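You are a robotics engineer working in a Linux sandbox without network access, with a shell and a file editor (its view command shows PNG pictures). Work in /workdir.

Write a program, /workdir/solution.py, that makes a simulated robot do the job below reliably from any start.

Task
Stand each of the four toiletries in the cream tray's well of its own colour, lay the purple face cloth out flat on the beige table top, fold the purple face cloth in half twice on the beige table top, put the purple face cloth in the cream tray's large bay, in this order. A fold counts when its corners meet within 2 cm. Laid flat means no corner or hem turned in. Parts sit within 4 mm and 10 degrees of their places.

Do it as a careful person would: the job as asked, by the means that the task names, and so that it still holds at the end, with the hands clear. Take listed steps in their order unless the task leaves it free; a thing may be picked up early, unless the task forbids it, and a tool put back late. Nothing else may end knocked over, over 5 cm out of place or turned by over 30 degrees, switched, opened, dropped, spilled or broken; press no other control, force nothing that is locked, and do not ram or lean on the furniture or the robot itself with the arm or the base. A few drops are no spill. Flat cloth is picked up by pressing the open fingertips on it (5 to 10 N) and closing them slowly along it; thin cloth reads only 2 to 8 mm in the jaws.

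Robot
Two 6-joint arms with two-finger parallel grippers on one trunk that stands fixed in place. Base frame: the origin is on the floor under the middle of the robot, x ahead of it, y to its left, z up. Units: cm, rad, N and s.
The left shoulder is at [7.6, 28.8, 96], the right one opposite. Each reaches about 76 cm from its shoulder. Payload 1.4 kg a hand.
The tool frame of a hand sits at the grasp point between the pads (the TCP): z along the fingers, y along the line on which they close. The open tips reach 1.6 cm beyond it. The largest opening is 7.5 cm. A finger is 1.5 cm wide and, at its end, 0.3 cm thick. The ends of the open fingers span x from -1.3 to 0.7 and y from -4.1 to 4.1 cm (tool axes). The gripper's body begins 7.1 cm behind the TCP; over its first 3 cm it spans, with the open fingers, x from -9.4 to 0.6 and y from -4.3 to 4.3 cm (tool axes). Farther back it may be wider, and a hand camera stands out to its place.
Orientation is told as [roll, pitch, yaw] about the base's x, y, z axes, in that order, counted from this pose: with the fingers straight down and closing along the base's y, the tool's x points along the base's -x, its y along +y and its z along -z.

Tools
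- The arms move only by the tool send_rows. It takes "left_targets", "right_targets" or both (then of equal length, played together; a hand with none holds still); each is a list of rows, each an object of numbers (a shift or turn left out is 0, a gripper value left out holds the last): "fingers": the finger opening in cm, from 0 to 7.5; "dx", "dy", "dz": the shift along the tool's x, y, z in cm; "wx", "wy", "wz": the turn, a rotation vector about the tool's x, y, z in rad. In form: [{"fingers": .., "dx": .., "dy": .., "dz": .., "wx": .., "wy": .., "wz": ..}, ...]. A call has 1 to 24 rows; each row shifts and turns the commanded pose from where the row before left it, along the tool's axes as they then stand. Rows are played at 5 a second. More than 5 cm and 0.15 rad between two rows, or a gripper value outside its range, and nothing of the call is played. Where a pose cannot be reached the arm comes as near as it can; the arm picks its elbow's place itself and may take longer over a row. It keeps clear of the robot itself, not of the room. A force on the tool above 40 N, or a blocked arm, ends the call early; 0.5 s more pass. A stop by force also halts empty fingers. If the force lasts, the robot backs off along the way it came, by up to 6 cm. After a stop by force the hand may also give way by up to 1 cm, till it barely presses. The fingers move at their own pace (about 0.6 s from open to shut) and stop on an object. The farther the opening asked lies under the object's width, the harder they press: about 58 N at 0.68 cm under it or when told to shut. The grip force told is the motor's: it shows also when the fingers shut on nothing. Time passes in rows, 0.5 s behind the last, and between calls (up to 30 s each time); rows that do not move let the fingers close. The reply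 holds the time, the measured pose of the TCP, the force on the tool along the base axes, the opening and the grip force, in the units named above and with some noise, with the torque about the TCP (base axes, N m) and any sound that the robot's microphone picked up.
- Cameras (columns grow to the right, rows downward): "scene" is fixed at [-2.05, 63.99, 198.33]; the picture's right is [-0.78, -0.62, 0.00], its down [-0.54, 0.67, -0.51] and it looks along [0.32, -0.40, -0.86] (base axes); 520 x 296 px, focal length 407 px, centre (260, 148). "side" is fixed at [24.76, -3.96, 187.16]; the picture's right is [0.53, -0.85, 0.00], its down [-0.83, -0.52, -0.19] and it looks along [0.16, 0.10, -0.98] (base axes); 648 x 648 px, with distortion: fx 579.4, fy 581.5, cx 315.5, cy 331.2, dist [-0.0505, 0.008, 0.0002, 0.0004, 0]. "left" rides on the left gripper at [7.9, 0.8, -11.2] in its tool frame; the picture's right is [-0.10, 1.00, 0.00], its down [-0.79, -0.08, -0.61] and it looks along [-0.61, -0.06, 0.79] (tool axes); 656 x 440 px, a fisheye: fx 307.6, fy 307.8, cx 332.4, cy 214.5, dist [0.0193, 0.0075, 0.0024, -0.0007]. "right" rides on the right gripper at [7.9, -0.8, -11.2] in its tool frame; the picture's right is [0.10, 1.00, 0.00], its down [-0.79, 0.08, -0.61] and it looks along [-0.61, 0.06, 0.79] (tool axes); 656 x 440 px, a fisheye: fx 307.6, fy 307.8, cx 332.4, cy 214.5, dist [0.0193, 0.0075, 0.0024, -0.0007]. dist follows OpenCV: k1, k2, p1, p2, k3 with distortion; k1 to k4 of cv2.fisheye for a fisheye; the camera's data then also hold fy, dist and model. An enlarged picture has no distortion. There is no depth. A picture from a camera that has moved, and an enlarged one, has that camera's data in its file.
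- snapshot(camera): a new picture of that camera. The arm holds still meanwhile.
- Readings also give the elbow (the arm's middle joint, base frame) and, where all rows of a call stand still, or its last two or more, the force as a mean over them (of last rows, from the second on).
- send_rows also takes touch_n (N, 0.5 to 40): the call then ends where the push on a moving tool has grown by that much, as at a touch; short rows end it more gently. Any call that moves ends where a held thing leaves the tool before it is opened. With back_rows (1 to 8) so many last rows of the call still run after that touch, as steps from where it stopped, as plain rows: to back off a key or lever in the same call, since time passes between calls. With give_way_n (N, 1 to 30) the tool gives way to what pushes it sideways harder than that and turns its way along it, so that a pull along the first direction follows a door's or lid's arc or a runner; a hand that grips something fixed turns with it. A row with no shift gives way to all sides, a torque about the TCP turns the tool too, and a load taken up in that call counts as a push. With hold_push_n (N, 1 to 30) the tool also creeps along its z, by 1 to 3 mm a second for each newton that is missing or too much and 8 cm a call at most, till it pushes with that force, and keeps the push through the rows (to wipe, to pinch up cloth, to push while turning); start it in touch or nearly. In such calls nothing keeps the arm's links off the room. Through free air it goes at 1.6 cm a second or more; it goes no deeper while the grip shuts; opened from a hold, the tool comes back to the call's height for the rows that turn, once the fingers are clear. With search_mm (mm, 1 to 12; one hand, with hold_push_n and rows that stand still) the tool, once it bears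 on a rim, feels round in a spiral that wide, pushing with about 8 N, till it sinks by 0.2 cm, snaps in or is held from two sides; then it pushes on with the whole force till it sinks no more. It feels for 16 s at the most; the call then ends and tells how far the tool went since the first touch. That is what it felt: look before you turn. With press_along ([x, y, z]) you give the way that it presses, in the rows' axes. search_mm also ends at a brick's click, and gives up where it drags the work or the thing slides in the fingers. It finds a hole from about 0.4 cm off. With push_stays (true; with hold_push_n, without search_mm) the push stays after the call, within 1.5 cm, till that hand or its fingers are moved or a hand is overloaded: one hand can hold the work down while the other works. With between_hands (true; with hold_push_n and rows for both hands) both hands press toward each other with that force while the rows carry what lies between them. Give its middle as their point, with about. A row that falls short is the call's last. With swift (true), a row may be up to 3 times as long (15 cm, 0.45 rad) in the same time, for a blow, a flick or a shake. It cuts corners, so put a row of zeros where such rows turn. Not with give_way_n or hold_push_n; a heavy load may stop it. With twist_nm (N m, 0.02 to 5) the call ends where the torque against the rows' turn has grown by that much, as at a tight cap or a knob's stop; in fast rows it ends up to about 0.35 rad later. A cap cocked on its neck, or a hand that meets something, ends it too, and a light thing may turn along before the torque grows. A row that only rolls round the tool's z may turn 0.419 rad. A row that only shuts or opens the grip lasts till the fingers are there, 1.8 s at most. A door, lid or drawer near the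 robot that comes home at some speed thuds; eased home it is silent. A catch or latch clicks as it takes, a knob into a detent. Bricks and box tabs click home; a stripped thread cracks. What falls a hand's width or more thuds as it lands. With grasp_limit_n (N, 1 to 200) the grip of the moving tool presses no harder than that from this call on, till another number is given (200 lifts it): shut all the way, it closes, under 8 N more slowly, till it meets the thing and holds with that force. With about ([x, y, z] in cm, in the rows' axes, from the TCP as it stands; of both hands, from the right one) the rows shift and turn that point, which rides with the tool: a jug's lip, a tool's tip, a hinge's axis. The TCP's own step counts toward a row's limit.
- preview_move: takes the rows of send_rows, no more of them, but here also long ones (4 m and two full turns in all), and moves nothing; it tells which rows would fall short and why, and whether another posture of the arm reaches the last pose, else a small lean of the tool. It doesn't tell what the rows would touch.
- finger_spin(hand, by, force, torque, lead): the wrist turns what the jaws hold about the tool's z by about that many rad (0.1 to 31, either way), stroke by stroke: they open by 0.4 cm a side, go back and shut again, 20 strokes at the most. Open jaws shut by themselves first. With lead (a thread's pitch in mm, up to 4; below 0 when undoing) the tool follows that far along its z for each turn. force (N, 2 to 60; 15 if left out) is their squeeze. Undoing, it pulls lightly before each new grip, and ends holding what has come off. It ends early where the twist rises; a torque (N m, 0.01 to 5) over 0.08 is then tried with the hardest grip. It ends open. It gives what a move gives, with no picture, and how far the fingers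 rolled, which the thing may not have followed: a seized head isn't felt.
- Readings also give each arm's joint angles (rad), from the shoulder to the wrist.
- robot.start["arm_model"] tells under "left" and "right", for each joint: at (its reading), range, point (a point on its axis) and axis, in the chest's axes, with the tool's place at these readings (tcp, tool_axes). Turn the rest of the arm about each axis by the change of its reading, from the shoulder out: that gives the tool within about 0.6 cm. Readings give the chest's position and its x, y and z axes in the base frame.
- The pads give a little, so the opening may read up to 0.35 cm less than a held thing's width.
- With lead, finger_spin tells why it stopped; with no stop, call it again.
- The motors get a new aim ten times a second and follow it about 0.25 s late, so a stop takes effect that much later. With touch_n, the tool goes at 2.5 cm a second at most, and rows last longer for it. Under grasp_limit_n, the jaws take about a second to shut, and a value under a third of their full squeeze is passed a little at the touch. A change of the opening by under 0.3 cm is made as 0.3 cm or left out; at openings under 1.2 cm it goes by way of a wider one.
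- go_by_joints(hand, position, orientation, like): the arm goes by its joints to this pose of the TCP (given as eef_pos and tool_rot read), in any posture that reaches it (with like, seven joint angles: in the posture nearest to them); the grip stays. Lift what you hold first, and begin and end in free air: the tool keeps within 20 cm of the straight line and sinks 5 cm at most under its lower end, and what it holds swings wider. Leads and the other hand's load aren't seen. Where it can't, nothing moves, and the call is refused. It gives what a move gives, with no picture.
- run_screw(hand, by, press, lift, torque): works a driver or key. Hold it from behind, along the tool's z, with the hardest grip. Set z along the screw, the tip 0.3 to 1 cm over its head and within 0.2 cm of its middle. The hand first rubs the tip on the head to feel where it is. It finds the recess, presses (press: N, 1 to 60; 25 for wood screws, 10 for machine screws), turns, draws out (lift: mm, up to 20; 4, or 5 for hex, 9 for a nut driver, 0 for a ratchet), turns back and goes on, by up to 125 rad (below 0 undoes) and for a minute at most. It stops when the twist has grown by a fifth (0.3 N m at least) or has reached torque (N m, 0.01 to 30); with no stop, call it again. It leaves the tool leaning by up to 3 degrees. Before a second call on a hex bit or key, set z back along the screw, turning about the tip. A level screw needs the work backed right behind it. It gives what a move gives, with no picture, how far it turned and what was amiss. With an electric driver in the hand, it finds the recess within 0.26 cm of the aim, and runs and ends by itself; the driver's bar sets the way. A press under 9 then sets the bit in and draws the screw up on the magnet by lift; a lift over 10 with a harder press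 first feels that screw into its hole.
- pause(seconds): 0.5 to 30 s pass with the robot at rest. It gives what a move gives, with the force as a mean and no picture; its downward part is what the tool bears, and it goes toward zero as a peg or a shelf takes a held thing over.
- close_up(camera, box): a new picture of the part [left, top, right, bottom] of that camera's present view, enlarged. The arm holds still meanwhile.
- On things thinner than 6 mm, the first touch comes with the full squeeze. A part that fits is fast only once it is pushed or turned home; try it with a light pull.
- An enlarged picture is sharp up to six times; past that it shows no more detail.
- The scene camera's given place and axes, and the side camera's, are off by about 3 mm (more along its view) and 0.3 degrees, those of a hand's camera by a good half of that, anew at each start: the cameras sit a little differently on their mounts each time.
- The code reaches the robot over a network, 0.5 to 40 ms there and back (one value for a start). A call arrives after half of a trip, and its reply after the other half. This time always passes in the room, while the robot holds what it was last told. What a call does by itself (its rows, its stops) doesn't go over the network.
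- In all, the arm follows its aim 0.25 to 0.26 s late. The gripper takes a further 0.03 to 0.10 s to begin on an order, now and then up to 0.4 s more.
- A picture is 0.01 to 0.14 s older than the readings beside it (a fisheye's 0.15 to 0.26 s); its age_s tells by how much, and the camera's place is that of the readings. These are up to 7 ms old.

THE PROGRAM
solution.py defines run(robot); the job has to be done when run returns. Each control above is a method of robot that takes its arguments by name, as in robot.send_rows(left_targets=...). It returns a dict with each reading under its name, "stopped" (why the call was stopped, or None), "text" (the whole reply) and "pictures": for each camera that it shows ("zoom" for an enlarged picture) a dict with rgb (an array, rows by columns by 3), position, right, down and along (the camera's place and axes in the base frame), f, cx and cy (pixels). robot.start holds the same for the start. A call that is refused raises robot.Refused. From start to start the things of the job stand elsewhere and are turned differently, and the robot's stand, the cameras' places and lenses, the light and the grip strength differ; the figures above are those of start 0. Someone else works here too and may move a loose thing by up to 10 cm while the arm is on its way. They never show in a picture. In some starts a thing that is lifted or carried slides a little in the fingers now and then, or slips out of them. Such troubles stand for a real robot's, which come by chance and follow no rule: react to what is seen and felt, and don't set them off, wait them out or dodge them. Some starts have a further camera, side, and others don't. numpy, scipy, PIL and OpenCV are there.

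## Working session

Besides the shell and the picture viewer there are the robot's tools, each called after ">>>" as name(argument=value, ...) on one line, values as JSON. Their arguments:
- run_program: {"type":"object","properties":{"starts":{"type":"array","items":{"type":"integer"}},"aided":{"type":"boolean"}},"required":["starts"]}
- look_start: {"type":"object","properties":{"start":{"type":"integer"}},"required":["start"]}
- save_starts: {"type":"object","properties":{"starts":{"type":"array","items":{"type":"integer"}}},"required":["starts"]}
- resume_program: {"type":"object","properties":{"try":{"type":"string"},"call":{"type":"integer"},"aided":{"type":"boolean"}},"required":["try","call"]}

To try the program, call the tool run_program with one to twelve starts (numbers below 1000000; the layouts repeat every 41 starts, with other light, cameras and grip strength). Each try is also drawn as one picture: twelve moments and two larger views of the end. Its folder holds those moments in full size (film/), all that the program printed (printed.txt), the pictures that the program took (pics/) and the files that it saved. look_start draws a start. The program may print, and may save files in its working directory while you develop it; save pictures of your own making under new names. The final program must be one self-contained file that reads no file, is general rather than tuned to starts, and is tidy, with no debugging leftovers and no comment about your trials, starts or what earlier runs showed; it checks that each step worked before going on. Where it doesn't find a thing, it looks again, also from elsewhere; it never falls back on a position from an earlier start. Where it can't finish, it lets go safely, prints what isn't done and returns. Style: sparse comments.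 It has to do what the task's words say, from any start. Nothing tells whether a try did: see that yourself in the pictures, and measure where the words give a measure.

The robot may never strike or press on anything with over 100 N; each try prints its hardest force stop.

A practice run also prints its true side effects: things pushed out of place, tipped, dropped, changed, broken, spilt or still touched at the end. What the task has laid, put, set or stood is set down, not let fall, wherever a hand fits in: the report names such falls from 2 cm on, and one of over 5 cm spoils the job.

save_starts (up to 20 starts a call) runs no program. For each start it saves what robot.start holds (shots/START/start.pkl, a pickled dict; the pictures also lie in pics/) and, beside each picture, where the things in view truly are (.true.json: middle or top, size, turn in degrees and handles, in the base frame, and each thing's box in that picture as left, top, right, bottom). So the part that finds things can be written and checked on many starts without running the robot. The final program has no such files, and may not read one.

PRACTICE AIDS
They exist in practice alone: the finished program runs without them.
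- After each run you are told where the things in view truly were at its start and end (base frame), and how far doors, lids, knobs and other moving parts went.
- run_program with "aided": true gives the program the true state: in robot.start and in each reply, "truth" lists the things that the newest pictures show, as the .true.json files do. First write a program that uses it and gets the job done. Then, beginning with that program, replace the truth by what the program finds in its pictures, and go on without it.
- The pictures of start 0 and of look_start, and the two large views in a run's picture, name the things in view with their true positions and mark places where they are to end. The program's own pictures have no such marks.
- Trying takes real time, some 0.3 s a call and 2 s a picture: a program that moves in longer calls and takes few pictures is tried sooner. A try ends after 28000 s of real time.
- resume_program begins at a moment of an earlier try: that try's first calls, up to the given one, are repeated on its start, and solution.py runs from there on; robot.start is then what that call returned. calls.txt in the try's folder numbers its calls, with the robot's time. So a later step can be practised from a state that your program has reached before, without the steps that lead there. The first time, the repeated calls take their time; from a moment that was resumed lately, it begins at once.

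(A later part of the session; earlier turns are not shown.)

```bash
cd /workdir; cat src/a_geo.py src/b_view.py src/c_world.py
```

```text
"""Packs the shower kit: four toiletries into their wells, then the face cloth flat, folded twice and into the bay."""
import collections
import itertools
import math

import cv2
import numpy as np
from scipy import ndimage
from scipy.spatial.transform import Rotation

TABLE_Z = 74.0
TABLE_SIZE = np.array([80.0, 122.0])
FLOOR_Z = 74.4
RIM_Z = 77.4
RING_Z = 76.15
KIT_HALF = np.array([14.5, 16.0])
BAY_X = -4.3
WELL_X = 10.0
RED_HALF = 8.0
LEAFLET_HALF = np.array([9.7, 21.0])
LEAFLET_HEIGHT = 26.5
LEAFLET_SLOPE = 0.48
CLOTH_SIDE = 29.5
PLATE = (17.0, 47.0, 85.0)  # the robot's stand reaches this far ahead, aside and up

# colour: radius, height, place of its well across the cream tray
TOILETRIES = {'pink': (2.5, 5.0, -3.85), 'green': (1.4, 7.4, -11.55),
              'orange': (1.75, 9.9, 3.85), 'blue': (2.1, 10.9, 11.55)}

DOWN = np.diag([-1.0, 1.0, -1.0])
UP = np.array([0.0, 0.0, 1.0])
TIP = np.array([-0.3, 0.0, 1.6])
CAMERA = np.array([7.9, 0.0, -11.2])
rad = np.radians


def norm(v):
    return np.linalg.norm(v, axis=-1)


def unit(v):
    v = np.asarray(v, float)
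    return v / (norm(v)[..., None] + 1e-12)


def wrap(angle, period=2 * np.pi):
    return (angle + period / 2) % period - period / 2


def bearing(v):
    return np.arctan2(v[..., 1], v[..., 0])


def toward(angle):
    return np.stack([np.cos(angle), np.sin(angle)], -1)


def left_of(v):
    return np.stack([-v[..., 1], v[..., 0]], -1)


def lifted(xy, z):
    xy = np.asarray(xy, float)[..., :2]
    return np.concatenate([xy, np.broadcast_to(z, xy.shape[:-1])[..., None]], -1)


def placed(pose, xy):
    """Points of a frame (x, y, yaw) in the base frame."""
    xy, u = np.asarray(xy, float), toward(pose[2])
    return pose[:2] + xy[..., :1] * u + xy[..., 1:2] * left_of(u)


def within(pose, xy):
    d, u = np.asarray(xy, float)[..., :2] - pose[:2], toward(pose[2])
    return np.stack([d @ u, d @ left_of(u)], -1)


def box_distance(xy, half):
    d = np.abs(xy) - half
    return norm(np.maximum(d, 0)) + np.minimum(d.max(-1), 0)


def turn(vec):
    vec = np.asarray(vec, float)
    return Rotation.from_rotvec(vec.reshape(-1, 3)).as_matrix().reshape(vec.shape + (3,))


def rotvec(R):
    return Rotation.from_matrix(R.reshape(-1, 3, 3)).as_rotvec().reshape(R.shape[:-1])


def flipped(R):
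    return np.swapaxes(R, -1, -2)


def apply(R, v):
    return (R @ np.asarray(v, float)[..., None])[..., 0]


def tool(yaw, lean=0.0, roll=0.0):
    """Fingers down, leaning by `lean` toward the heading `yaw` and by `roll` to its left."""
    yaw, lean, roll = (np.asarray(a, float)[..., None] for a in (yaw, lean, roll))
    return turn(yaw * UP) @ turn(lean * [0, -1, 0]) @ turn(roll * [1, 0, 0]) @ DOWN


def facing(R):
    return bearing(R[..., 1]) - np.pi / 2


def by_tip(tip, R):
    return np.asarray(tip, float) - apply(R, TIP), R


def blend(a, b, t):
    t = np.asarray(t, float)[..., None]
    return a[0] + (b[0] - a[0]) * t, a[1] @ turn(rotvec(a[1].T @ b[1]) * t)


class Kinematics:
    JOINTS = [0, 1, 3, 4, 5, 6]

    def __init__(self, model, chest):
        j = self.JOINTS
        self.at, self.range = np.array(model['at'])[j], np.array(model['range'])[j]
        self.point = np.array(model['point'])[j] + chest
        self.axis = unit(np.array(model['axis'])[j])
        self.tcp = np.array(model['tcp']) + chest
        self.axes = Rotation.from_matrix(np.array(model['tool_axes']).T).as_matrix()
        self.base = self.point[0][:2]

    def forward(self, q):
        """Tool place and axes, and a point on each joint with its axis."""
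        steps = turn((q - self.at)[..., None] * self.axis)
        R, t = np.broadcast_to(np.eye(3), q.shape[:-1] + (3, 3)), np.zeros(q.shape[:-1] + (3,))
        points, axes = [], []
        for j, (p, a) in enumerate(zip(self.point, self.axis)):
            points.append(R @ p + t)
            axes.append(R @ a)
            R = R @ steps[..., j, :, :]
            t = points[-1] - R @ p
        return R @ self.tcp + t, R @ self.axes, np.stack(points, -2), np.stack(axes, -2)

    def inverse(self, p, R):
        """Joint angles, and their least distance to a limit (negative where the pose is out of reach)."""
        p, R = np.broadcast_arrays(np.asarray(p, float)[..., None], R)
        p = p[..., 0]
        heading = bearing(p[..., :2] - 4 * R[..., :2, 0] - 14 * R[..., :2, 2] - self.base)
        q = np.tile(self.at, heading.shape + (1,))
        q[..., 0] = heading * self.axis[0, 2]
        q[..., 1:4] = 0.7, 1.5, 0.7
        q[..., 5] = wrap(bearing(R[..., 1]) - np.pi / 2 - heading) * self.axis[5, 2]
        q, error = self.refine(p, R, q, 16)
        margin = np.minimum(q - self.range[:, 0], self.range[:, 1] - q).min(-1)
        return q, np.where(error < 0.05, margin, -1.0)

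    def refine(self, p, R, q, rounds):
        for _ in range(rounds):
            pp, RR, points, axes = self.forward(q)
            e = np.concatenate([p - pp, 20 * rotvec(R @ flipped(RR))], -1)
            if np.abs(e).max() < 0.02:
                break
            Jt = np.concatenate([np.cross(axes, pp[..., None, :] - points), 20 * axes], -1)
            dq = np.linalg.solve(Jt @ flipped(Jt) + 0.3 * np.eye(6), Jt @ e[..., None])[..., 0]
            q = q + dq * np.minimum(1, 0.5 / (np.abs(dq).max(-1, keepdims=True) + 1e-9))
        return q, np.abs(e).max(-1)


def blur(image, sigma):
    return cv2.GaussianBlur(image.astype(np.float32), (0, 0), sigma)


def sample(image, uv):
    """Values at pixel places; NaN outside the picture."""
    uv = np.asarray(uv)
    flat = (np.atleast_2d(uv.reshape(-1, 2) if uv.ndim < 3 else uv.reshape(-1, uv.shape[-2], 2)) - 0.5).astype(np.float32)
    flat = flat if flat.ndim == 3 else flat[None]
    values = cv2.remap(image.astype(np.float32, copy=False), flat[..., 0], flat[..., 1], cv2.INTER_LINEAR,
                       borderMode=cv2.BORDER_CONSTANT, borderValue=[float('nan')] * 4)
    return values.reshape(uv.shape[:-1] + image.shape[2:])


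def grown(mask, pixels):
    disc = cv2.getStructuringElement(cv2.MORPH_ELLIPSE, (2 * abs(pixels) + 1,) * 2)
    return (cv2.dilate if pixels > 0 else cv2.erode)(mask.astype(np.uint8), disc) > 0


def blobs(mask, least):
    labels, count = ndimage.label(mask)
    sizes = np.bincount(labels.ravel(), minlength=count + 1)
    return [labels == k for k in np.argsort(-sizes) if k and sizes[k] >= least]


class FixedView:
    """A picture of a camera that stands in the room."""

    def __init__(self, picture):
        self.raw, self.picture = picture['rgb'], picture
        self.hidden = np.zeros(self.raw.shape[:2], bool)

    def at(self, image, points):
        p = self.picture
        d = (points - p['position']) @ np.array([p[k] for k in ('right', 'down', 'along')]).T
        a = d[..., :2] / np.maximum(d[..., 2:], 1)
        bend = 1 + p.get('dist', [0])[0] * np.minimum(norm(a), 1)[..., None] ** 2
        return sample(image, [p['cx'], p['cy']] + p['f'] * a * bend)


class View:
    """A picture of a hand's fisheye, with its colours balanced on the table top."""
    HUES = {'red': (345, 12, 0.42), 'orange': (12, 42, 0.42), 'green': (115, 175, 0.3), 'blue': (205, 236, 0.48),
            'purple': (243, 285, 0.25), 'pink': (300, 345, 0.22)}

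    def __init__(self, picture, tint=None):
        self.raw = picture['rgb']
        self.focal = np.array([picture['f'], picture['fy']])
        self.centre = np.array([picture['cx'], picture['cy']])
        self.dist = picture['dist']
        self.origin = self.read_origin = np.array(picture['position'], float)
        self.axes = self.read_axes = np.array([picture[k] for k in ('right', 'down', 'along')], float).T
        self.balance(tint)
        outline = np.array([[90, 440], [100, 290], [235, 135], [430, 135], [565, 290], [575, 440]], np.int32)
        self.by_fingers = cv2.fillPoly(np.zeros(self.grey.shape, np.uint8), [outline], 1) > 0
        self.gripper = grown(self.by_fingers & (self.value < 85) & (self.saturation < 0.45), 3)
        self.hidden = self.gripper.copy()

    def balance(self, tint):
        smooth = blur(self.raw, 0.7)
        grid = np.stack(np.meshgrid(np.arange(27.0, 60), np.arange(-15.0, 70)), -1)
        v = sample(smooth, self.project(lifted(grid, TABLE_Z))).reshape(-1, 3)
        v = v[v[:, 1] > 80]
        v = v[(v[:, 1] > 1.04 * v[:, 2]) & (v[:, 1] > 0.75 * v[:, 0]) & (v[:, 1] < 1.1 * v[:, 0])]
        level = np.median(v[:, 1]) if len(v) > 50 else 180.0
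        if tint is None:
            v = v[v.max(1) < 235]
            tint = np.median(v / v[:, 1:2], 0)
        self.tint = tint
        self.rgb = (smooth * (160 / (level * tint))).astype(np.float32)
        self.grey = self.rgb.mean(2)
        soft = blur(self.rgb, 0.9)
        self.hue, self.saturation, self.value = cv2.split(cv2.cvtColor(soft, cv2.COLOR_RGB2HSV))
        self.coolness = (soft[..., 2] - soft[..., :2].mean(2)) / (self.value + 1)
        self.plain = (self.saturation < 0.25) & (self.value > 75)
        self.table = self.plain & (self.coolness > -0.16) & (self.coolness < np.where(smooth.max(2) > 228, 0.12, 0.055))

    def covered(self, points):
        hull = cv2.convexHull(self.project(points).astype(np.int32))
        return cv2.fillConvexPoly(np.zeros(self.grey.shape, np.uint8), hull, 1) > 0

    def behind(self, centres, radii):
        """The pixels that these balls cover."""
        mask, offset = np.zeros(self.grey.shape, np.uint8), centres - self.origin
        for uv, size, facing in zip(self.project(centres), radii / norm(offset), unit(offset) @ self.axes[:, 2]):
            if facing > 0.2:
                cv2.circle(mask, tuple(uv.astype(int).tolist()), int(1.15 * size * self.focal[0]) + 4, 1, -1)
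        return mask > 0

    def colour(self, name):
        low, high, least = self.HUES[name]
        return ((self.hue - low) % 360 < (high - low) % 360) & (self.saturation > least) & (self.value > 35)

    def project(self, points):
        d = (np.asarray(points, float) - self.origin) @ self.axes
        r = norm(d[..., :2]) + 1e-9
        t = np.arctan2(r, d[..., 2])
        return self.centre + self.focal * d[..., :2] * (t * self.bend(np.minimum(t, 1.5)) / r)[..., None]

    def bend(self, t):
        return 1 + t * t * np.polyval(self.dist[::-1], t * t)

    def local_rays(self, uv):
        a = (np.asarray(uv, float) - self.centre) / self.focal
        r = norm(a) + 1e-9
        t = r
        for _ in range(6):
            t = r / self.bend(t)
        return np.concatenate([a * (np.sin(t) / r)[..., None], np.cos(t)[..., None]], -1)

    def rays(self, uv):
        return self.local_rays(uv) @ self.axes.T

    def on_plane(self, uv, z):
        d = self.rays(uv)
        return self.origin[:2] + d[..., :2] * ((z - self.origin[2]) / np.minimum(d[..., 2], -0.02))[..., None]

    def at(self, image, points):
        return sample(image, self.project(points))

    def zoom(self, points):
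        """How many pixels count as one at these points: more where they are very near."""
        return np.clip(18 / norm(points - self.origin), 1, 3)

    def edges(self, image, points, outward, reach, least, ridge=0.0):
        """Looks within `reach` pixels of each point, along `outward`, for the steepest fall of the image,
        or for a bright line `ridge` cm wide. Gives the pixels and which of them were found."""
        uv, zoom = self.project(points), self.zoom(points)
        along = (self.project(points + 0.01 * outward) - uv) / 0.01
        way, steps = unit(along) * zoom[:, None], np.arange(-reach - 9, reach + 9.1, 0.5)
        profile = sample(image, uv[:, None] + way[:, None] * steps[:, None])
        seen = np.isfinite(profile).all(1)
        profile = np.nan_to_num(profile)
        if ridge:
            index = np.arange(len(steps))
            side = np.clip(np.round(2 * ridge * norm(along) / zoom), 4, 16).astype(int)[:, None]
            a, b = (profile - np.take_along_axis(profile, np.clip(index + s * side, 0, index[-1]), 1) for s in (1, -1))
            response = ndimage.gaussian_filter1d(np.minimum(a, b) / 2 + (a + b) / 4, 1.5, axis=1)
        else:
            response = -ndimage.gaussian_filter1d(profile, 1.5, axis=1, order=1) * 2
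        best = np.where(np.abs(steps) <= reach, response, -1e9).argmax(1)
        a, b, c = (response[np.arange(len(best)), best + k] for k in (-1, 0, 1))
        shift = steps[best] + 0.25 * np.clip((a - c) / np.minimum(a - 2 * b + c, -1e-9), -1, 1)
        return uv + way * shift[:, None], seen & (b > least) & (b >= np.maximum(a, c))


def sides(half, count, inset):
    """Points along the four sides of a rectangle, with their outward directions."""
    points, outward = [], []
    for axis, sign in itertools.product((0, 1), (-1, 1)):
        side = np.zeros((count, 2))
        side[:, axis] = sign * half[axis]
        side[:, 1 - axis] = np.linspace(-1, 1, count) * (half[1 - axis] - inset)
        points.append(side)
        outward.append(np.tile(np.eye(2)[axis] * sign, (count, 1)))
    return np.concatenate(points), np.concatenate(outward)


def circle(count):
    return toward(np.linspace(0, 2 * np.pi, count, endpoint=False))


def kit_rim(count):
    points, outward = sides(KIT_HALF - 0.12, count, 1.5)
    return np.r_[points, points[:count] * [0, 1] + [5.75, 0]], np.r_[outward, outward[:count]]


def well(colour):
    return np.array([WELL_X, TOILETRIES[colour][2]])


def across(axis):
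    u = unit(np.cross(axis, [1.0, 0, 0] if abs(axis[0]) < 0.7 else [0, 1.0, 0]))
    return np.array([u, np.cross(axis, u)])


def cylinder(colour, foot, axis, margin):
    r, h, _ = TOILETRIES[colour]
    ring = foot + circle(12) @ across(axis) * (r + margin)
    return np.concatenate([ring + axis * s for s in (-margin, h / 2, h + margin)])


def strength(view, colour):
    weights = {'green': (-0.7, 1, -0.3), 'pink': (0.3, -1, 0.7), 'orange': (0, 1, -1), 'blue': (-1, 0, 1),
               'red': (1, -1, 0), 'purple': (0, -1, 1)}
    return view.rgb @ np.array(weights[colour], np.float32)


def best_pose(layers, corner, yaws):
    """Where a flat pattern scores highest. Layers: (map at 1 cm a cell from `corner`, points in the thing's frame)."""
    best, pad = (-1e9, None), 26
    layers = [(np.pad(m, pad), points) for m, points in layers]
    rows, cols = np.array(layers[0][0].shape) - 2 * pad
    for yaw in yaws:
        total = np.zeros((rows, cols), np.float32)
        for m, points in layers:
            for i, j in np.round(placed(np.array([pad, pad, yaw]), points)).astype(int):
                total += m[i:i + rows, j:j + cols] / len(points)
        i, j = np.unravel_index(total.argmax(), total.shape)
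        if total[i, j] > best[0]:
            best = total[i, j], np.array([corner[0] + i, corner[1] + j, yaw])
    return best


def find_table(views):
    """The table's middle: where a bright, warm rectangle of its size ends on all sides."""
    xy, total = np.stack(np.mgrid[-5:130:0.5, -75:135:0.5], -1), 0
    size = (2 * TABLE_SIZE).astype(int)
    for view, axis, sign in itertools.product(views, (0, 1), (-1, 1)):
< truncated lines 377-403 >
...se:
            layers += [(0.5 * aside, row[::20]), (-0.15 * (ahead + aside), row[::20] * [1, 1.1]), (0.25 * blur(ahead + aside, 3), row[1:-1])]
    return best_pose([(blur(m, 1.0)[::2, ::2], points) for m, points in layers], xy[0, 0], rad(np.arange(-30, 31, 2)))[1]


class World:
    """A Kalman estimate of each arm's joint offsets and camera mount, and of the places of table and trays."""
    SLOT = {'left': 0, 'right': 12, 'table': 24, 'kit': 27, 'red': 30}
    SIZE = 33
    SLACK = np.array([0.006, 0.004, 0.004, 0.004, 0.006, 0.005])

    def __init__(self, table):
        arm = [0.008, 0.008, 0.008, 0.04, 0.035, 0.05] + [0.003] * 3 + [0.18] * 3
        self.cov = np.diag(np.square(arm + arm + [2.5, 2.5, 0.002] + [1.0] * 6))
        self.x = np.zeros(self.SIZE)
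        self.x[24:26] = table
        self.known, self.filled = set(), set()
        self.loose = {}
        self.leaflet = None

    def pose(self, name, x=None):
        return (self.x if x is None else x)[self.SLOT[name]:][:3].copy()

    def offsets(self, name):
        return self.x[self.SLOT[name]:][:6]

    def put(self, name, pose, doubt=(1.0, 1.0, 0.05)):
        k = slice(self.SLOT[name], self.SLOT[name] + 3)
        self.x[k], self.cov[k], self.cov[:, k] = pose, 0, 0
        self.cov[k, k] = np.diag(np.square(doubt))
        self.known.add(name)

    def seat(self, colour):
        return lifted(placed(self.pose('kit'), well(colour)), FLOOR_Z)

    def toiletries(self):
        """Foot and axis of each toiletry that is known and in no hand."""
        return {**self.loose, **{colour: (self.seat(colour), UP) for colour in self.filled}}

    def on_table(self, xy):
        return -box_distance(within(self.pose('table'), xy), TABLE_SIZE / 2)

    def ground(self, xy):
        trays = [(self.pose(n), half) for n, half in (('kit', KIT_HALF), ('red', RED_HALF)) if n in self.known]
        return FLOOR_Z if any(box_distance(within(pose, xy), half) < 0 for pose, half in trays) else TABLE_Z

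    def digest(self, arm, view):
        """Corrects the view's place from the edges that it shows, and learns from them."""
        fit = Fit(self, arm, view)
        for colour, foot, axis in [(c, *at) for c, at in self.toiletries().items()] + ([arm.load()] if arm.held else []):
            view.hidden |= view.covered(cylinder(colour, foot, axis, 0.3))
        fit.table_edges()
        for name in ('kit', 'red'):
            if name not in self.known or fit.misses(name):
                pose = self.search(view, name)
                if pose is not None:
                    self.put(name, pose)
                    fit = Fit(self, arm, view)
                    fit.table_edges()
        for reach in (12, 6, 3):
            fit.solve(fit.lines + fit.tray_edges('kit', reach) + fit.tray_edges('red', reach), reach / 4)
        n = self.SIZE
        self.x, self.cov, arm.slack = fit.x[:n], fit.cov[:n, :n], fit.x[n:]
        view.fit = fit
        view.confirms = {name for name in self.known if fit.agreement(name) > 0.5}
        return view

    def from_leaflet(self, xy, z=TABLE_Z):
        """Distance to the leaflet, which leans back from its foot."""
        if self.leaflet is None:
            return np.full(np.shape(xy)[:-1], 99.0)
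        local = within(self.leaflet, xy)
        ahead = 0.9 * (LEAFLET_SLOPE * (z - TABLE_Z) - LEAFLET_HALF[0] - local[..., 0])
        return np.maximum(np.maximum(ahead, z - TABLE_Z - LEAFLET_HEIGHT - 0.5), np.abs(local[..., 1]) - LEAFLET_HALF[1] - 1)

    def clearance(self, points, ignore=()):
        """Distance from each point to the nearest thing above the table top."""
        xy, z = points[..., :2], points[..., 2]

        def prism(aside, top):
            return norm(np.maximum(np.stack([aside, z - top], -1), 0)) + np.minimum(np.maximum(aside, z - top), 0)

        gaps = [prism(xy[..., 0] - PLATE[0], PLATE[2]), self.from_leaflet(xy, z)]
        beside = within(self.pose('table'), xy) + TABLE_SIZE / 2
        gaps += [prism(np.maximum(beside[..., 1] + 5, 8 - beside[..., 0]), 88), prism(np.maximum(beside[..., 1] + 11, 17.5 - beside[..., 0]), 114)]
        if 'kit' in self.known:
            local = within(self.pose('kit'), xy)
            walls = np.minimum(np.abs(box_distance(local, KIT_HALF - 0.15)), box_distance(local - [5.75, 0], [0, KIT_HALF[1]]))
            gaps.append(prism(walls - 0.15, RIM_Z))
        if 'red' in self.known and 'red' not in ignore:
            gaps.append(prism(box_distance(within(self.pose('red'), xy), RED_HALF), 75.2))
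        for colour, (foot, axis) in self.toiletries().items():
            if colour not in ignore:
                (r, h, _), along = TOILETRIES[colour], (points - foot) @ axis
                gaps.append(box_distance(np.stack([norm(points - foot - along[..., None] * axis), along - h / 2], -1), [r, h / 2]))
        return np.min(gaps, 0)

    def search(self, view, name):
        corner = self.pose('table')[:2] - TABLE_SIZE / 2
        grid = corner + np.stack(np.mgrid[0:66:0.25, 0:121:0.25], -1)
        near = (norm(grid - view.origin[:2]) < 42)

        def flat(image, z):
            return np.nan_to_num(view.at(image, lifted(grid, z))) * near

        def coarse(m, sigma=2.0):
            return blur(m, sigma)[::4, ::4]

        if name == 'red':
            red, table = (coarse(flat(m, 75.0)) for m in (view.colour('red'), view.table))
            score, pose = best_pose([(red - table, sides([7.0, 7.0], 12, 0)[0]), (table - 2 * red, sides([9.2, 9.2], 12, 0)[0])],
                                    corner, rad(np.arange(-45, 45, 3)))
            return pose if score > 0.95 else None
        light = flat(np.log(view.grey + 5), RIM_Z)
        ridge = np.clip((light - cv2.morphologyEx(light, cv2.MORPH_OPEN, np.ones((5, 5)))) / 0.12, 0, 1)
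        ridge = coarse(ridge * grown(flat(view.plain, RIM_Z) > 0.9, -1))
        layers = [(6 * np.minimum(ridge - blur(ridge, 2.0), 0.2), kit_rim(20)[0])]
        for colour in sorted(set(TOILETRIES) - self.filled):
            layers.append((coarse(flat(view.colour(colour), 75.7)), well(colour) + circle(12) * (TOILETRIES[colour][0] + 0.3)))
        score, pose = best_pose(layers, corner, rad(np.arange(0, 360, 3)))
        self.score = score
        return pose if score > 0.4 + 0.2 * (len(layers) - 1) else None


class Fit:
    """One view's part in the estimate: the state of the world with this view's joint slack appended."""

    def __init__(self, world, arm, view):
        self.world, self.arm, self.view = world, arm, view
        n = world.SIZE
        self.prior = np.r_[world.x, np.zeros(6)]
        self.cov = np.diag(np.r_[np.zeros(n), world.SLACK ** 2])
        self.cov[:n, :n] = world.cov
        for name in ('kit', 'red'):
            k = world.SLOT[name] + np.arange(3)
            self.cov[k, k] += np.square([0.05, 0.05, 0.002])
        self.information = np.linalg.inv(self.cov)
        self.lines = []
        self.set(self.prior)

    def set(self, x):
        arm, view, k = self.arm, self.view, self.world.SLOT[self.arm.name]
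        self.x = x
        p, R = arm.corrected(x[k:k + 6], x[-6:])
        view.origin = p + R @ (arm.read_R.T @ (view.read_origin - arm.read_p) + x[k + 9:k + 12])
        view.axes = R @ turn(x[k + 6:k + 9]) @ arm.read_R.T @ view.read_axes
        _, _, points, axes = arm.kin.forward(arm.read_q + x[k:k + 6] + x[-6:])
        self.motion = np.zeros((6, len(x)))
        self.motion[:, k:k + 6] = self.motion[:, -6:] = np.c_[axes, np.cross(axes, view.origin - points)].T
        self.motion[3:, k:k + 6] -= arm.zeroing
        self.motion[:3, k + 6:k + 9] = self.motion[3:, k + 9:k + 12] = R

    def misfit(self, name, points, outward, rays):
        """Angles between rays and the edges they should lie on, and their change with the state."""
        pose, view = self.world.pose(name, self.x), self.view
        at = lifted(placed(pose, points), points[:, 2])
        along = lifted(left_of(placed(pose, outward) - pose[:2]), 0)
        d = rays @ view.axes.T
        normal = unit(np.cross(at - view.origin, along))
        if name == 'table':
            at = view.origin + d * ((TABLE_Z - view.origin[2]) / np.minimum(d[:, 2], -0.1))[:, None]
        push = normal / norm(at - view.origin)[:, None]
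        J = np.c_[np.cross(d, normal), push] @ self.motion
        J[:, self.world.SLOT[name]:][:, :3] = -np.c_[push[:, :2], (push[:, :2] * left_of(at[:, :2] - pose[:2])).sum(1)]
        pixels = view.focal[0] / view.zoom(at)
        return (normal * d).sum(1) * pixels, J * pixels[:, None]

    def solve(self, groups, scale):
        groups = [g for g in groups if len(g[1])]
        for _ in range(5 if groups else 0):
            H, g = self.information.copy(), self.information @ (self.prior - self.x)
            for group in groups:
                r, J = self.misfit(*group)
                weight = 1 / (1 + (r / scale) ** 2) / 1.3 ** 2
                H += J.T @ (J * weight[:, None])
                g -= J.T @ (r * weight)
            self.cov = np.linalg.inv(H)
            self.set(self.x + self.cov @ g)

    def table_edges(self):
        """Takes for each side of the table the best straight run of edge with no table top beyond it."""
        view = self.view
        grey = np.clip(view.grey, 0, 255).astype(np.uint8)
        v, u = np.nonzero(cv2.Canny(grey, 30, 60, L2gradient=True))
        fall = -unit(np.stack([cv2.Sobel(blur(view.grey, 1), cv2.CV_32F, *d)[v, u] for d in ((1, 0), (0, 1))], -1))
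        uv = np.c_[u, v] + 0.5
        top = blobs(grown(view.table, -2) & (view.value > 100), 400)
        top = grown(sum(top[:3], np.zeros(grey.shape)) > 0, 2)
        dimmed = sample(view.grey, uv + 4 * fall) / sample(view.grey, uv - 4 * fall)
        keep = (sample(top, uv - 4 * fall) > 0.9) & (dimmed < np.where(sample(view.coolness, uv + 4 * fall) > 0.02, 0.85, 0.5))
        keep &= (view.rays(uv)[:, 2] < -0.33) & (sample(view.hidden, uv + 3 * fall) < 0.1)
        uv, fall = uv[keep], fall[keep]
        if len(uv) < 30:
            return
        xy = view.on_plane(uv, TABLE_Z)
        tangent = unit(view.on_plane(uv + left_of(fall), TABLE_Z) - xy)
        facing = left_of(tangent) * np.sign(((view.on_plane(uv + fall, TABLE_Z) - xy) * left_of(tangent)).sum(1))[:, None]
        rays, rng = view.local_rays(uv), np.random.default_rng(0)
        found = []
        for outward in np.r_[np.eye(2), -np.eye(2)]:
            point = outward * TABLE_SIZE / 2
            points, outwards = np.tile([*point, TABLE_Z], (len(uv), 1)), np.tile(outward, (len(uv), 1))
            r, J = self.misfit('table', points, outwards, rays)
            spread = np.sqrt(((J @ self.cov) * J).sum(1))
            by_stand = (outward[0] < 0) & ((view.origin[0] < PLATE[0] + 6) | (xy[:, 0] < PLATE[0] + 1.5))
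            k = np.nonzero((facing @ outward > 0.9) & (np.abs(r) < 3 * spread + 2) & ~by_stand)[0]
            if len(k) < 40:
                continue
            normals = unit(np.cross(*rays[rng.choice(k, (2, 200))]))
            support = np.abs(normals @ rays[k].T) * view.focal[0] < 1.0
            along = np.abs(unit(np.cross(normals @ view.axes.T, UP))[:, :2] @ outward) < 0.2
            k = k[support[(support.sum(1) * along).argmax()]]
            if len(k) < 40 or not along.any():
                continue
            centre = xy[k].mean(0)
            across = np.linalg.svd(xy[k] - centre)[2][1]
            beyond = xy[k] + 5 * across * np.sign(across @ outward)
            behind = np.nan_to_num(view.at(top, lifted(beyond, TABLE_Z))).mean()
            coloured = np.nan_to_num(sample(view.colour('red') | view.colour('purple'), uv[k] + 4 * fall[k])).mean()
            if behind < 0.3 and coloured < 0.3:
                k = k[np.argsort(xy[k] @ left_of(outward))][::max(3, len(k) // 40)]
                at = lifted(xy[k], TABLE_Z)
                exact, ok = view.edges(view.grey, at, lifted(np.tile(outward, (len(k), 1)), 0), 2, 3)
                found.append(('table', points[k][ok], outwards[k][ok], view.local_rays(exact[ok])))
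        for line in sorted(found, key=lambda g: -len(g[1])):
            r, J = self.misfit(*line)
            if len(r) >= 10 and r @ np.linalg.solve(J @ self.cov @ J.T + np.eye(len(r)), r) < len(r) + 25:
                self.lines.append(line)
                self.solve(self.lines, 100.0)

    def tray_model(self, name):
        """Edges to look for: (image, points, outward, least response, width if it is a line)."""
        view = self.view
        eye = within(self.world.pose(name, self.x), view.origin)
        if name == 'red':
            points, outward = sides([RED_HALF, RED_HALF], 14, 1.5)
            z = np.where(((eye - points) * outward).sum(1) > 0, TABLE_Z, 75.2)
            return [(strength(view, 'red'), lifted(points, z), outward, 12, 0)]
        points, outward = kit_rim(20)
        model = [(np.log(view.grey + 5), lifted(points, RIM_Z), outward, 0.03, 0.32)]
        for colour in sorted(set(TOILETRIES) - self.world.filled):
            r, out = TOILETRIES[colour][0], circle(24)
            far = (((well(colour) + out * r - eye) * out).sum(1) > 0)[:, None]
            points = well(colour) + out * (r + np.where(far, 0.52, 0.14))
            image = view.rgb @ np.array([1, 0, -1], np.float32) if colour == 'orange' else strength(view, colour)
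            model.append((image, lifted(points, RING_Z), np.where(far, out, -out), 6, 0))
        return model

    def tray_edges(self, name, reach):
        view, pose, groups = self.view, self.world.pose(name, self.x), []
        self.expected = 0
        for image, points, outward, least, ridge in self.tray_model(name) if name in self.world.known else []:
            at = lifted(placed(pose, points), points[:, 2])
            direction = lifted(placed(pose, outward) - pose[:2], 0)
            uv, ok = view.edges(image, at, direction, reach, least, ridge)
            clear = (norm(at - view.origin) < 55) & (view.at(view.hidden, at) < 0.1)
            if ridge:
                clear &= view.at(grown(view.plain, -3), at) > 0.9
            elif name == 'red':
                clear &= view.at(view.table, at + direction) > 0.9
            ok &= clear
            self.expected += clear.sum()
            groups.append((name, points[ok], outward[ok], view.local_rays(uv[ok])))
        return groups

    def agreement(self, name):
        """The share of a tray's edges in plain view that lie where they should."""
        good = sum((np.abs(self.misfit(*g)[0]) < 1.5).sum() for g in self.tray_edges(name, 3) if len(g[1]))
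        return good / max(self.expected, 25)

    def misses(self, name):
        """Whether the tray's place is in view but the tray is not there."""
        before, cov = self.x, self.cov
        for reach in (12, 5):
            self.solve(self.lines + self.tray_edges(name, reach), reach / 4)
        missing = self.agreement(name) < 0.45 and self.expected > 25
        self.cov = cov
        self.set(before)
        return missing
```

```bash
cd /workdir; sed -n 1,36p src/c_world.py | tail -36; cat src/d_find.py src/e_arm.py
```

```text
def sides(half, count, inset):
    """Points along the four sides of a rectangle, with their outward directions."""
    points, outward = [], []
    for axis, sign in itertools.product((0, 1), (-1, 1)):
        side = np.zeros((count, 2))
        side[:, axis] = sign * half[axis]
        side[:, 1 - axis] = np.linspace(-1, 1, count) * (half[1 - axis] - inset)
        points.append(side)
        outward.append(np.tile(np.eye(2)[axis] * sign, (count, 1)))
    return np.concatenate(points), np.concatenate(outward)


def circle(count):
    return toward(np.linspace(0, 2 * np.pi, count, endpoint=False))


def kit_rim(count):
    points, outward = sides(KIT_HALF - 0.12, count, 1.5)
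    return np.r_[points, points[:count] * [0, 1] + [5.75, 0]], np.r_[outward, outward[:count]]


def well(colour):
    return np.array([WELL_X, TOILETRIES[colour][2]])


def across(axis):
    u = unit(np.cross(axis, [1.0, 0, 0] if abs(axis[0]) < 0.7 else [0, 1.0, 0]))
    return np.array([u, np.cross(axis, u)])


def cylinder(colour, foot, axis, margin):
    r, h, _ = TOILETRIES[colour]
    ring = foot + circle(12) @ across(axis) * (r + margin)
    return np.concatenate([ring + axis * s for s in (-margin, h / 2, h + margin)])


CAP_SHARE = 0.85
CAP_HEIGHT = 1.45
FLANK, BASE, SHOULDER, CAP = range(4)
PARTS = np.repeat([FLANK, BASE, SHOULDER, CAP], [24, 14, 14, 24])


def outline(colour, foot, axis, eye):
    """The edges of a toiletry as seen from `eye`, in the order of PARTS: points, tangents and outward directions."""
    r, h, _ = TOILETRIES[colour]
    height, body = (eye - foot) @ axis, h - CAP_HEIGHT
    front = eye - foot - axis * height
    graze = math.acos(min(r / norm(front), 0.9))
    front, side = unit(front), np.cross(axis, unit(front))

    def ring(angles):
        return np.cos(angles)[:, None] * front + np.sin(angles)[:, None] * side

    flanks, arc = ring(np.repeat([-graze, graze], 12)), ring(np.linspace(-0.85, 0.85, 14) * graze)
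    base = arc if height > 0 else ring(np.pi + np.linspace(-0.85, 0.85, 14) * (np.pi - graze))
    cap = ring(np.linspace(0, 2 * np.pi, 24, endpoint=False))
    points = foot + np.r_[flanks * r + np.tile(np.linspace(0.3, body - 0.3, 12), 2)[:, None] * axis, base * r + 0.08 * axis,
                          arc * r * (CAP_SHARE if height > body else 1) + body * axis, cap * r * CAP_SHARE + h * axis]
    tangents = np.r_[np.tile(axis, (24, 1)), np.cross(axis, np.r_[base, arc, cap])]
    outward = np.r_[flanks, base - axis, axis - np.sign(height - body) * arc, cap]
    return points, tangents, outward


def purity(view, colour):
    return strength(view, 'purple' if colour == 'pink' else colour) * 180 / (view.value + 20)


def fit_toiletry(view, colour, foot, axis, doubt, tilt=1e-4, parts=(FLANK, BASE, SHOULDER, CAP), reaches=(10, 5, 2.5)):
    """Refines a toiletry's foot and axis on its edges. Also gives the share of each part's edges that were found."""
    images, top = (purity(view, colour), view.rgb[..., 2].copy()), PARTS == CAP
    information = np.diag(1 / np.square([*doubt, tilt, tilt]))
    x, basis, start = np.zeros(5), across(axis), (foot, axis)
    for reach in reaches:
        points, _, outward = outline(colour, foot, axis, view.origin)
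        uv, ok = np.zeros((len(points), 2)), np.zeros(len(points), bool)
        for image, part in zip(images, (~top, top)):
            uv[part], ok[part] = view.edges(image, points[part], outward[part], reach, 4)
        clear = (view.at(view.gripper, points) < 0.1) & np.isin(PARTS, parts)
        ok &= clear & (sample(view.gripper, uv) < 0.1)
        d, pixels = view.rays(uv), view.focal[0] / view.zoom(points)
        for _ in range(4):
            points, tangents, _ = outline(colour, foot, axis, view.origin)
            normal = unit(np.cross(points - view.origin, tangents))
            r = (normal * d).sum(1) * pixels
            push = -normal * (pixels / norm(points - view.origin))[:, None]
            J = np.c_[push, (push @ basis.T) * ((points - foot) @ axis)[:, None]]
            weight = ok / (1 + (4 * r / reach) ** 2)
            x = x - np.linalg.solve(J.T @ (J * weight[:, None]) + information, J.T @ (r * weight) + information @ x)
            foot, axis = start[0] + x[:3], unit(start[1] + x[3:] @ basis)
    view.dbg = uv, ok, r * np.sign((normal * outward).sum(1))
    return foot, axis, np.bincount(PARTS, ok & (np.abs(r) < 1.3)) / np.maximum(np.bincount(PARTS, clear), 9)


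def likeness(view, colour, paint, feet, axes):
    """How well the colours of the view suit a toiletry at each of these poses."""
    r, h, _ = TOILETRIES[colour]
    top, white = h - CAP_HEIGHT, (view.saturation < 0.3) & (view.value > 60) & (view.coolness > -0.05)
    feet, axes = feet[:, None], axes[:, None]
    front = unit(np.cross(axes, np.cross(view.origin - feet, axes)))

    def seen(image, ahead, aside, up):
        ahead, aside, up = (np.array(a, float)[:, None] for a in np.broadcast_arrays(ahead, aside, up))
        return np.nan_to_num(view.at(image, feet + front * ahead + np.cross(axes, front) * aside + axes * up)).mean(1)

    a = np.tile([-1.0, -0.5, 0, 0.5, 1.0], 3)
    body = seen(paint, r * np.cos(a), r * np.sin(a), np.repeat([0.4, top - 1.0, top - 0.3], 5))
    spill = seen(paint, [0, 0, 0, 0, r + 0.3, 0.8 * r, 0], np.array([-1, 1, -1, 1, 0, 0, 0]) * (r + 0.7), [1, 1, top, top, -0.6, h - 0.4, h])
    cap = seen(white, *(circle(8) * 0.55 * r).T, h)
    return np.where(body > 0.2, body + 0.4 * cap - spill, 0)


def find_toiletry(view, colour, world, near=None, radius=45.0, lying=False):
    """Foot and axis of an upright (or else a lying) toiletry in this view, or None."""
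    r, h, _ = TOILETRIES[colour]
    paint = blur(view.colour(colour), 1.0)
    if 'kit' in world.known and colour not in world.filled:
        ring = world.seat(colour)[:2] + circle(12) * (r + 1.2)
        paint[view.covered(np.r_[lifted(ring, FLOOR_Z), lifted(ring, RING_Z)])] = 0
    centre = view.origin[:2] if near is None else near[:2]
    grid = (centre + np.stack(np.mgrid[-radius:radius:0.4, -radius:radius:0.4], -1)).reshape(-1, 2)
    grid = grid[(world.on_table(grid) > 0.5) & (norm(grid - view.origin[:2]) < 45)]
    grid = grid[world.from_leaflet(grid) > 0]
    if not len(grid):
        return None
    shoulder = h - CAP_HEIGHT - 0.5
    probes = lifted(grid, TABLE_Z + r) if lying else lifted(grid + r * unit(view.origin[:2] - grid), FLOOR_Z + shoulder)
    keep = np.nan_to_num(view.at(grown(paint > 0.3, 3 if lying else 8), probes)) > 0
    if not keep.any():
        return None
    if lying:
        probes, axes = probes[keep][::keep.sum() // 800 + 1], lifted(circle(36), 0)
        feet, axes = (probes[:, None] - shoulder * axes).reshape(-1, 3), np.tile(axes, (len(probes), 1))
    else:
        feet = lifted(grid[keep][::keep.sum() // 20000 + 1], FLOOR_Z)
        axes = np.tile(UP, (len(feet), 1))
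    score, fits = likeness(view, colour, paint, feet, axes), []
    for _ in range(8 if lying else 3):
        k = score.argmax()
        if score[k] < 0.55:
            break
        start = lifted(feet[k], world.ground(feet[k]) + r * lying)
        foot, axis, shares = fit_toiletry(view, colour, start, axes[k], (1.0, 1.0, 0.2), 0.08 if lying else 0.005)
        view.dbg2 = score[k], *shares
        if shares[:CAP].sum() > 0.9 and shares.sum() > 1.5:
            fits.append((shares.sum() + shares[FLANK] + score[k], foot, axis))
        score[(norm(feet - feet[k]) < 2) & (axes @ axes[k] > 0.9)] = 0
    if not fits:
        return None
    _, foot, axis = max(fits, key=lambda f: f[0])
    return (foot, axis) if lying else (foot + (axis - UP) * (h - 3), UP)


def is_seated(view, colour, world):
    """Whether the toiletry is seen standing on the floor of its well."""
    seat = world.seat(colour)
    fits = [fit_toiletry(view, colour, seat + up * UP, UP, (0.3, 0.3, 0.3), 0.01, (FLANK, SHOULDER, CAP)) for up in (0, RING_Z - FLOOR_Z)]
    foot, _, shares = max(fits, key=lambda f: f[2].sum() + f[2][SHOULDER])
    trace('seated', None, colour, foot - seat, shares)
    return shares.sum() > 0.9 and norm((foot - seat)[:2]) < 1.0 and foot[2] < seat[2] + 0.9


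def hand_shape(opening):
    """Balls (x, y, z, radius) that cover the hand, in tool axes."""
    balls = [(x, side * (opening / 2 + 0.08 * back), 1.6 - back, 0.3) for back in (0.3, 1.6, 3.1, 4.6, 6.1, 7.6)
             for x in np.linspace(0.4, -0.9 - 0.5 * back, 2 + int(back / 2.5)) for side in (-1, 1)]
    balls += [(x, y, -8.1, 1.0) for x in np.linspace(-8.4, -0.4, 5) for y in np.linspace(-3.6, 3.6, 5)]
    balls += [(x, y, -11.5, 2.2) for x in (-7.4, -4.4, -1.4) for y in (-4, 0, 4)]
    return np.array(balls + [(-4.1, 0, -15, 4.5), (-4.1, 0, -21, 5), (3.5, 0, -13, 2), (7.9, 0, -11.2, 2.8)])


class Arm:
    """One arm's readings, and where its hand truly is once the joint offsets are allowed for."""
    GIVE = np.array([0, 0.24, 0.17, 0.45, 1.2, 0]) / 1000

    def __init__(self, name, start, world):
        self.name, self.world = name, world
        self.kin = Kinematics(start['arm_model'][name], np.array(start['chest position']))
        self.slack, self.tint, self.held, self.aim = np.zeros(6), None, None, None
        # The offsets tilt the hand but leave its grasp point true at a pose in the middle of the reach.
        self.middle = self.kin.inverse(lifted(self.kin.base + [33, 0], 90), DOWN)[0]
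        p, _, points, axes = self.kin.forward(self.middle)
        self.zeroing, self.middle_sag = np.cross(axes, p - points).T, self.sag(self.middle)
        self.read(start)

    def read(self, reply):
        n = self.name
        self.read_p = np.array(reply[n + '_eef_pos'], float)
        self.read_R = Rotation.from_euler('xyz', reply[n + '_tool_rot']).as_matrix() @ DOWN
        self.read_q = np.array(reply[n + '_joint angles'])[Kinematics.JOINTS]
        self.opening = reply[n + '_opening']
        self.force = np.array(reply.get(n + '_mean force', reply[n + '_contact_force']))

    def sag(self, q):
        """How far the hand's weight bends each joint."""
        p, R, points, axes = self.kin.forward(q)
        return self.GIVE * (np.cross(UP, p + R @ [-2, 0, -13] - points) * axes).sum(1)

    def error(self, q, offsets, slack):
        """The shift and turn from the pose that is read at these joint angles to the true one."""
        true = q + offsets + slack + self.sag(q) - self.middle_sag
        p, R, _, _ = self.kin.forward(np.array([q, true, self.middle, self.middle + offsets]))
        return p[1] - p[0] - (p[3] - p[2]), R[1] @ R[0].T

    def corrected(self, offsets, slack):
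        shift, rotation = self.error(self.read_q, offsets, slack)
        return self.read_p + shift, rotation @ self.read_R

    @property
    def pose(self):
        return self.corrected(self.world.offsets(self.name), self.slack)

    @property
    def tip(self):
        p, R = self.pose
        return p + R @ TIP

    def joints(self):
        return self.kin.refine(*self.pose, self.read_q, 3)[0]

    def heading(self, p):
        return bearing(np.asarray(p)[..., :2] - self.kin.base)

    def as_read(self, p, R):
        """What the readings will be when the hand truly has this pose."""
        offsets = self.world.offsets(self.name)
        q, margin = self.kin.inverse(p, R)
        shift, rotation = self.error(q - offsets if margin > -0.5 else self.read_q, offsets, self.slack)
        return p - shift, rotation.T @ R

    def load(self):
        colour, foot, axis = self.held
        p, R = self.pose
        return colour, p + R @ foot, R @ axis

    def hold(self, colour, foot, axis):
        p, R = self.pose
        self.held = colour, R.T @ (foot - p), R.T @ axis

    def holds(self):
        """Whether the fingers still have the toiletry, if only by its cap."""
        return self.opening > 2 * TOILETRIES[self.held[0]][0] * CAP_SHARE - 0.5

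    def balls(self, q, opening):
        p, R, joints, _ = self.kin.forward(q)
        shape = hand_shape(opening)
        forearm = joints[..., 3:4, :] + (joints[..., 2:3, :] - joints[..., 3:4, :]) * np.linspace(0, 1, 5)[:, None]
        centres = np.concatenate([p[..., None, :] + shape[:, :3] @ flipped(R), forearm], -2)
        return centres, np.r_[shape[:, 3], [4.5] * 5]

    def solve(self, p, R, elbow):
        """Joint angles for these poses, and which of them are within easy reach."""
        q, margin = self.kin.inverse(p, R)
        read = q - self.world.offsets(self.name)
        free = np.minimum(read - self.kin.range[:, 0], self.kin.range[:, 1] - read).min(-1)
        return q, (np.minimum(margin, free) > 0.04) & (q[..., 2] > elbow)

    def gaps(self, q, opening, ignore=(), flying=False):
        """The clearance of hand and forearm. When `flying`, the fingertips and the load must keep off the table too."""
        centres, radii = self.balls(q, opening)
        gaps = self.world.clearance(centres, ignore) - radii
        gaps = np.where((radii > 0.5) | flying, np.minimum(gaps, centres[..., 2] - radii - TABLE_Z), gaps).min(-1)
        stand = np.maximum(centres[..., 0] - PLATE[0], centres[..., 2] - PLATE[2]) - radii
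        gaps = np.where(stand.min(-1) > 1.2, gaps, np.minimum(gaps, -1))
        if flying and self.held:
            p, R = self.kin.forward(q)[:2]
            hull = p[..., None, :] + cylinder(*self.held, 0) @ flipped(R)
            gaps = np.minimum(gaps, np.minimum(self.world.clearance(hull, ignore), hull[..., 2] - TABLE_Z - 1).min(-1))
        return gaps

    def room(self, p, R, opening, ignore=(), elbow=0.8, flying=False):
        """The clearance at these poses; far below zero where they are out of easy reach."""
        q, good = self.solve(p, R, elbow)
        room = np.full(good.shape, -99.0)
        if good.any():
            room[good] = self.gaps(q[good], opening, ignore, flying)
        return room

    def column(self, q, levels):
        """Joint angles that raise the hand from `q` to each level, drawn in and leaned out only as the reach demands."""
        p, R = self.kin.forward(q)[:2]
        pull, lean = (a.ravel() for a in np.meshgrid([0, 0.7, 1.5, 2.5, 4, 6, 8, 11, 14, 18], rad([0, 6, 14, 25])))
        out = lifted(toward(self.heading(p)), 0)
        raised, good = self.solve(lifted(p - pull[:, None] * out, 0) + levels[:, None, None] * UP,
                                  turn(lean[:, None] * np.cross(out, UP)) @ R, 0.7)
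        best = np.where(good, pull + 25 * lean, np.inf).argmin(1)
        column = [q]
        for k, level in enumerate(levels):
            column.append(raised[k, best[k]] if level > p[2] + 0.3 and good[k].any() else column[-1])
        return np.array(column[1:])

    def route(self, p, R, opening, step):
        """Poses that lead to the goal as low as there is room for; None if every way is blocked."""
        goal, margin = self.kin.inverse(p, R)
        if margin < -0.05:
            return None
        levels = min(self.pose[0][2], p[2]) + np.array([0, 1.2, 2.5, 4, 5.5, 7.5, 9.5, 12, 14.5, 17, 20, 23])
        ends = [self.column(q, np.minimum(levels, 103)) for q in (self.joints(), goal)]
        tucked = [np.tile(self.kin.inverse(lifted(self.kin.base + 15 * toward(a), 99), tool(a))[0], (len(levels), 1))
                  for a in (self.heading(self.pose[0]), self.heading(p))]
        for stops in (ends, ends[:1] + tucked + ends[1:]):
            grid = np.concatenate([np.linspace(a, b, 2 + int(np.abs(b - a).max() / 0.035))[:-1] for a, b in zip(stops, stops[1:])] + [ends[1][None]])
            places, axes = self.kin.forward(grid)[:2]
            way = cheapest_way(places, self.gaps(grid, opening, flying=True), 0.04 if self.held else 0.004)
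            if way:
                return thinned([(places[node], axes[node]) for node in way[:-1]] + [(p, R)], step)
        return None


def cheapest_way(places, gaps, dread):
    """Nodes (stage, level) through a grid of hand places, from the foot of its first column to the foot of its last."""
    risk = np.maximum(2.6 - gaps, 0) ** 2 + dread * (places[..., 2] - TABLE_Z) + 1e6 * (gaps < 0.25)
    climb = [0.25 * (places[i, :, 2] - places[i, 0, 2]) + np.cumsum(np.maximum(min(gaps[i, 0], 0.5) - 0.3 - gaps[i], 0)) * fear
             for i, fear in ((0, 100), (-1, 1e6))]
    total, came = climb[0] + np.minimum(risk[0], 30), []
    levels = np.arange(len(total))
    for stage in risk[1:]:
        options = total + np.where(np.abs(levels[:, None] - levels) > 1, np.inf, 0.15 * np.abs(levels[:, None] - levels))
        came.append(options.argmin(1))
        total = options.min(1) + stage
    total += climb[1]
    if total.min() > 1e5:
        return None
    way = [total.argmin()]
    for before in came[::-1]:
        way.insert(0, before[way[0]])
    return [(0, k) for k in range(way[0])] + list(enumerate(way)) + [(len(came), k) for k in range(way[-1] - 1, -1, -1)]


def rows_between(a, b, step):
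    return max(norm(b[0] - a[0]) / step, norm(rotvec(a[1].T @ b[1])) / 0.14)


def thinned(poses, step):
    """Leaves out the poses that one straight row passes anyway."""
    kept = poses[:1]
    for pose, following in zip(poses[1:], poses[2:]):
        stray = norm(np.cross(pose[0] - kept[-1][0], unit(following[0] - kept[-1][0])))
        if rows_between(kept[-1], following, step) > 0.97 or stray > 0.4:
            kept.append(pose)
    return kept[1:] + poses[-1:]
```

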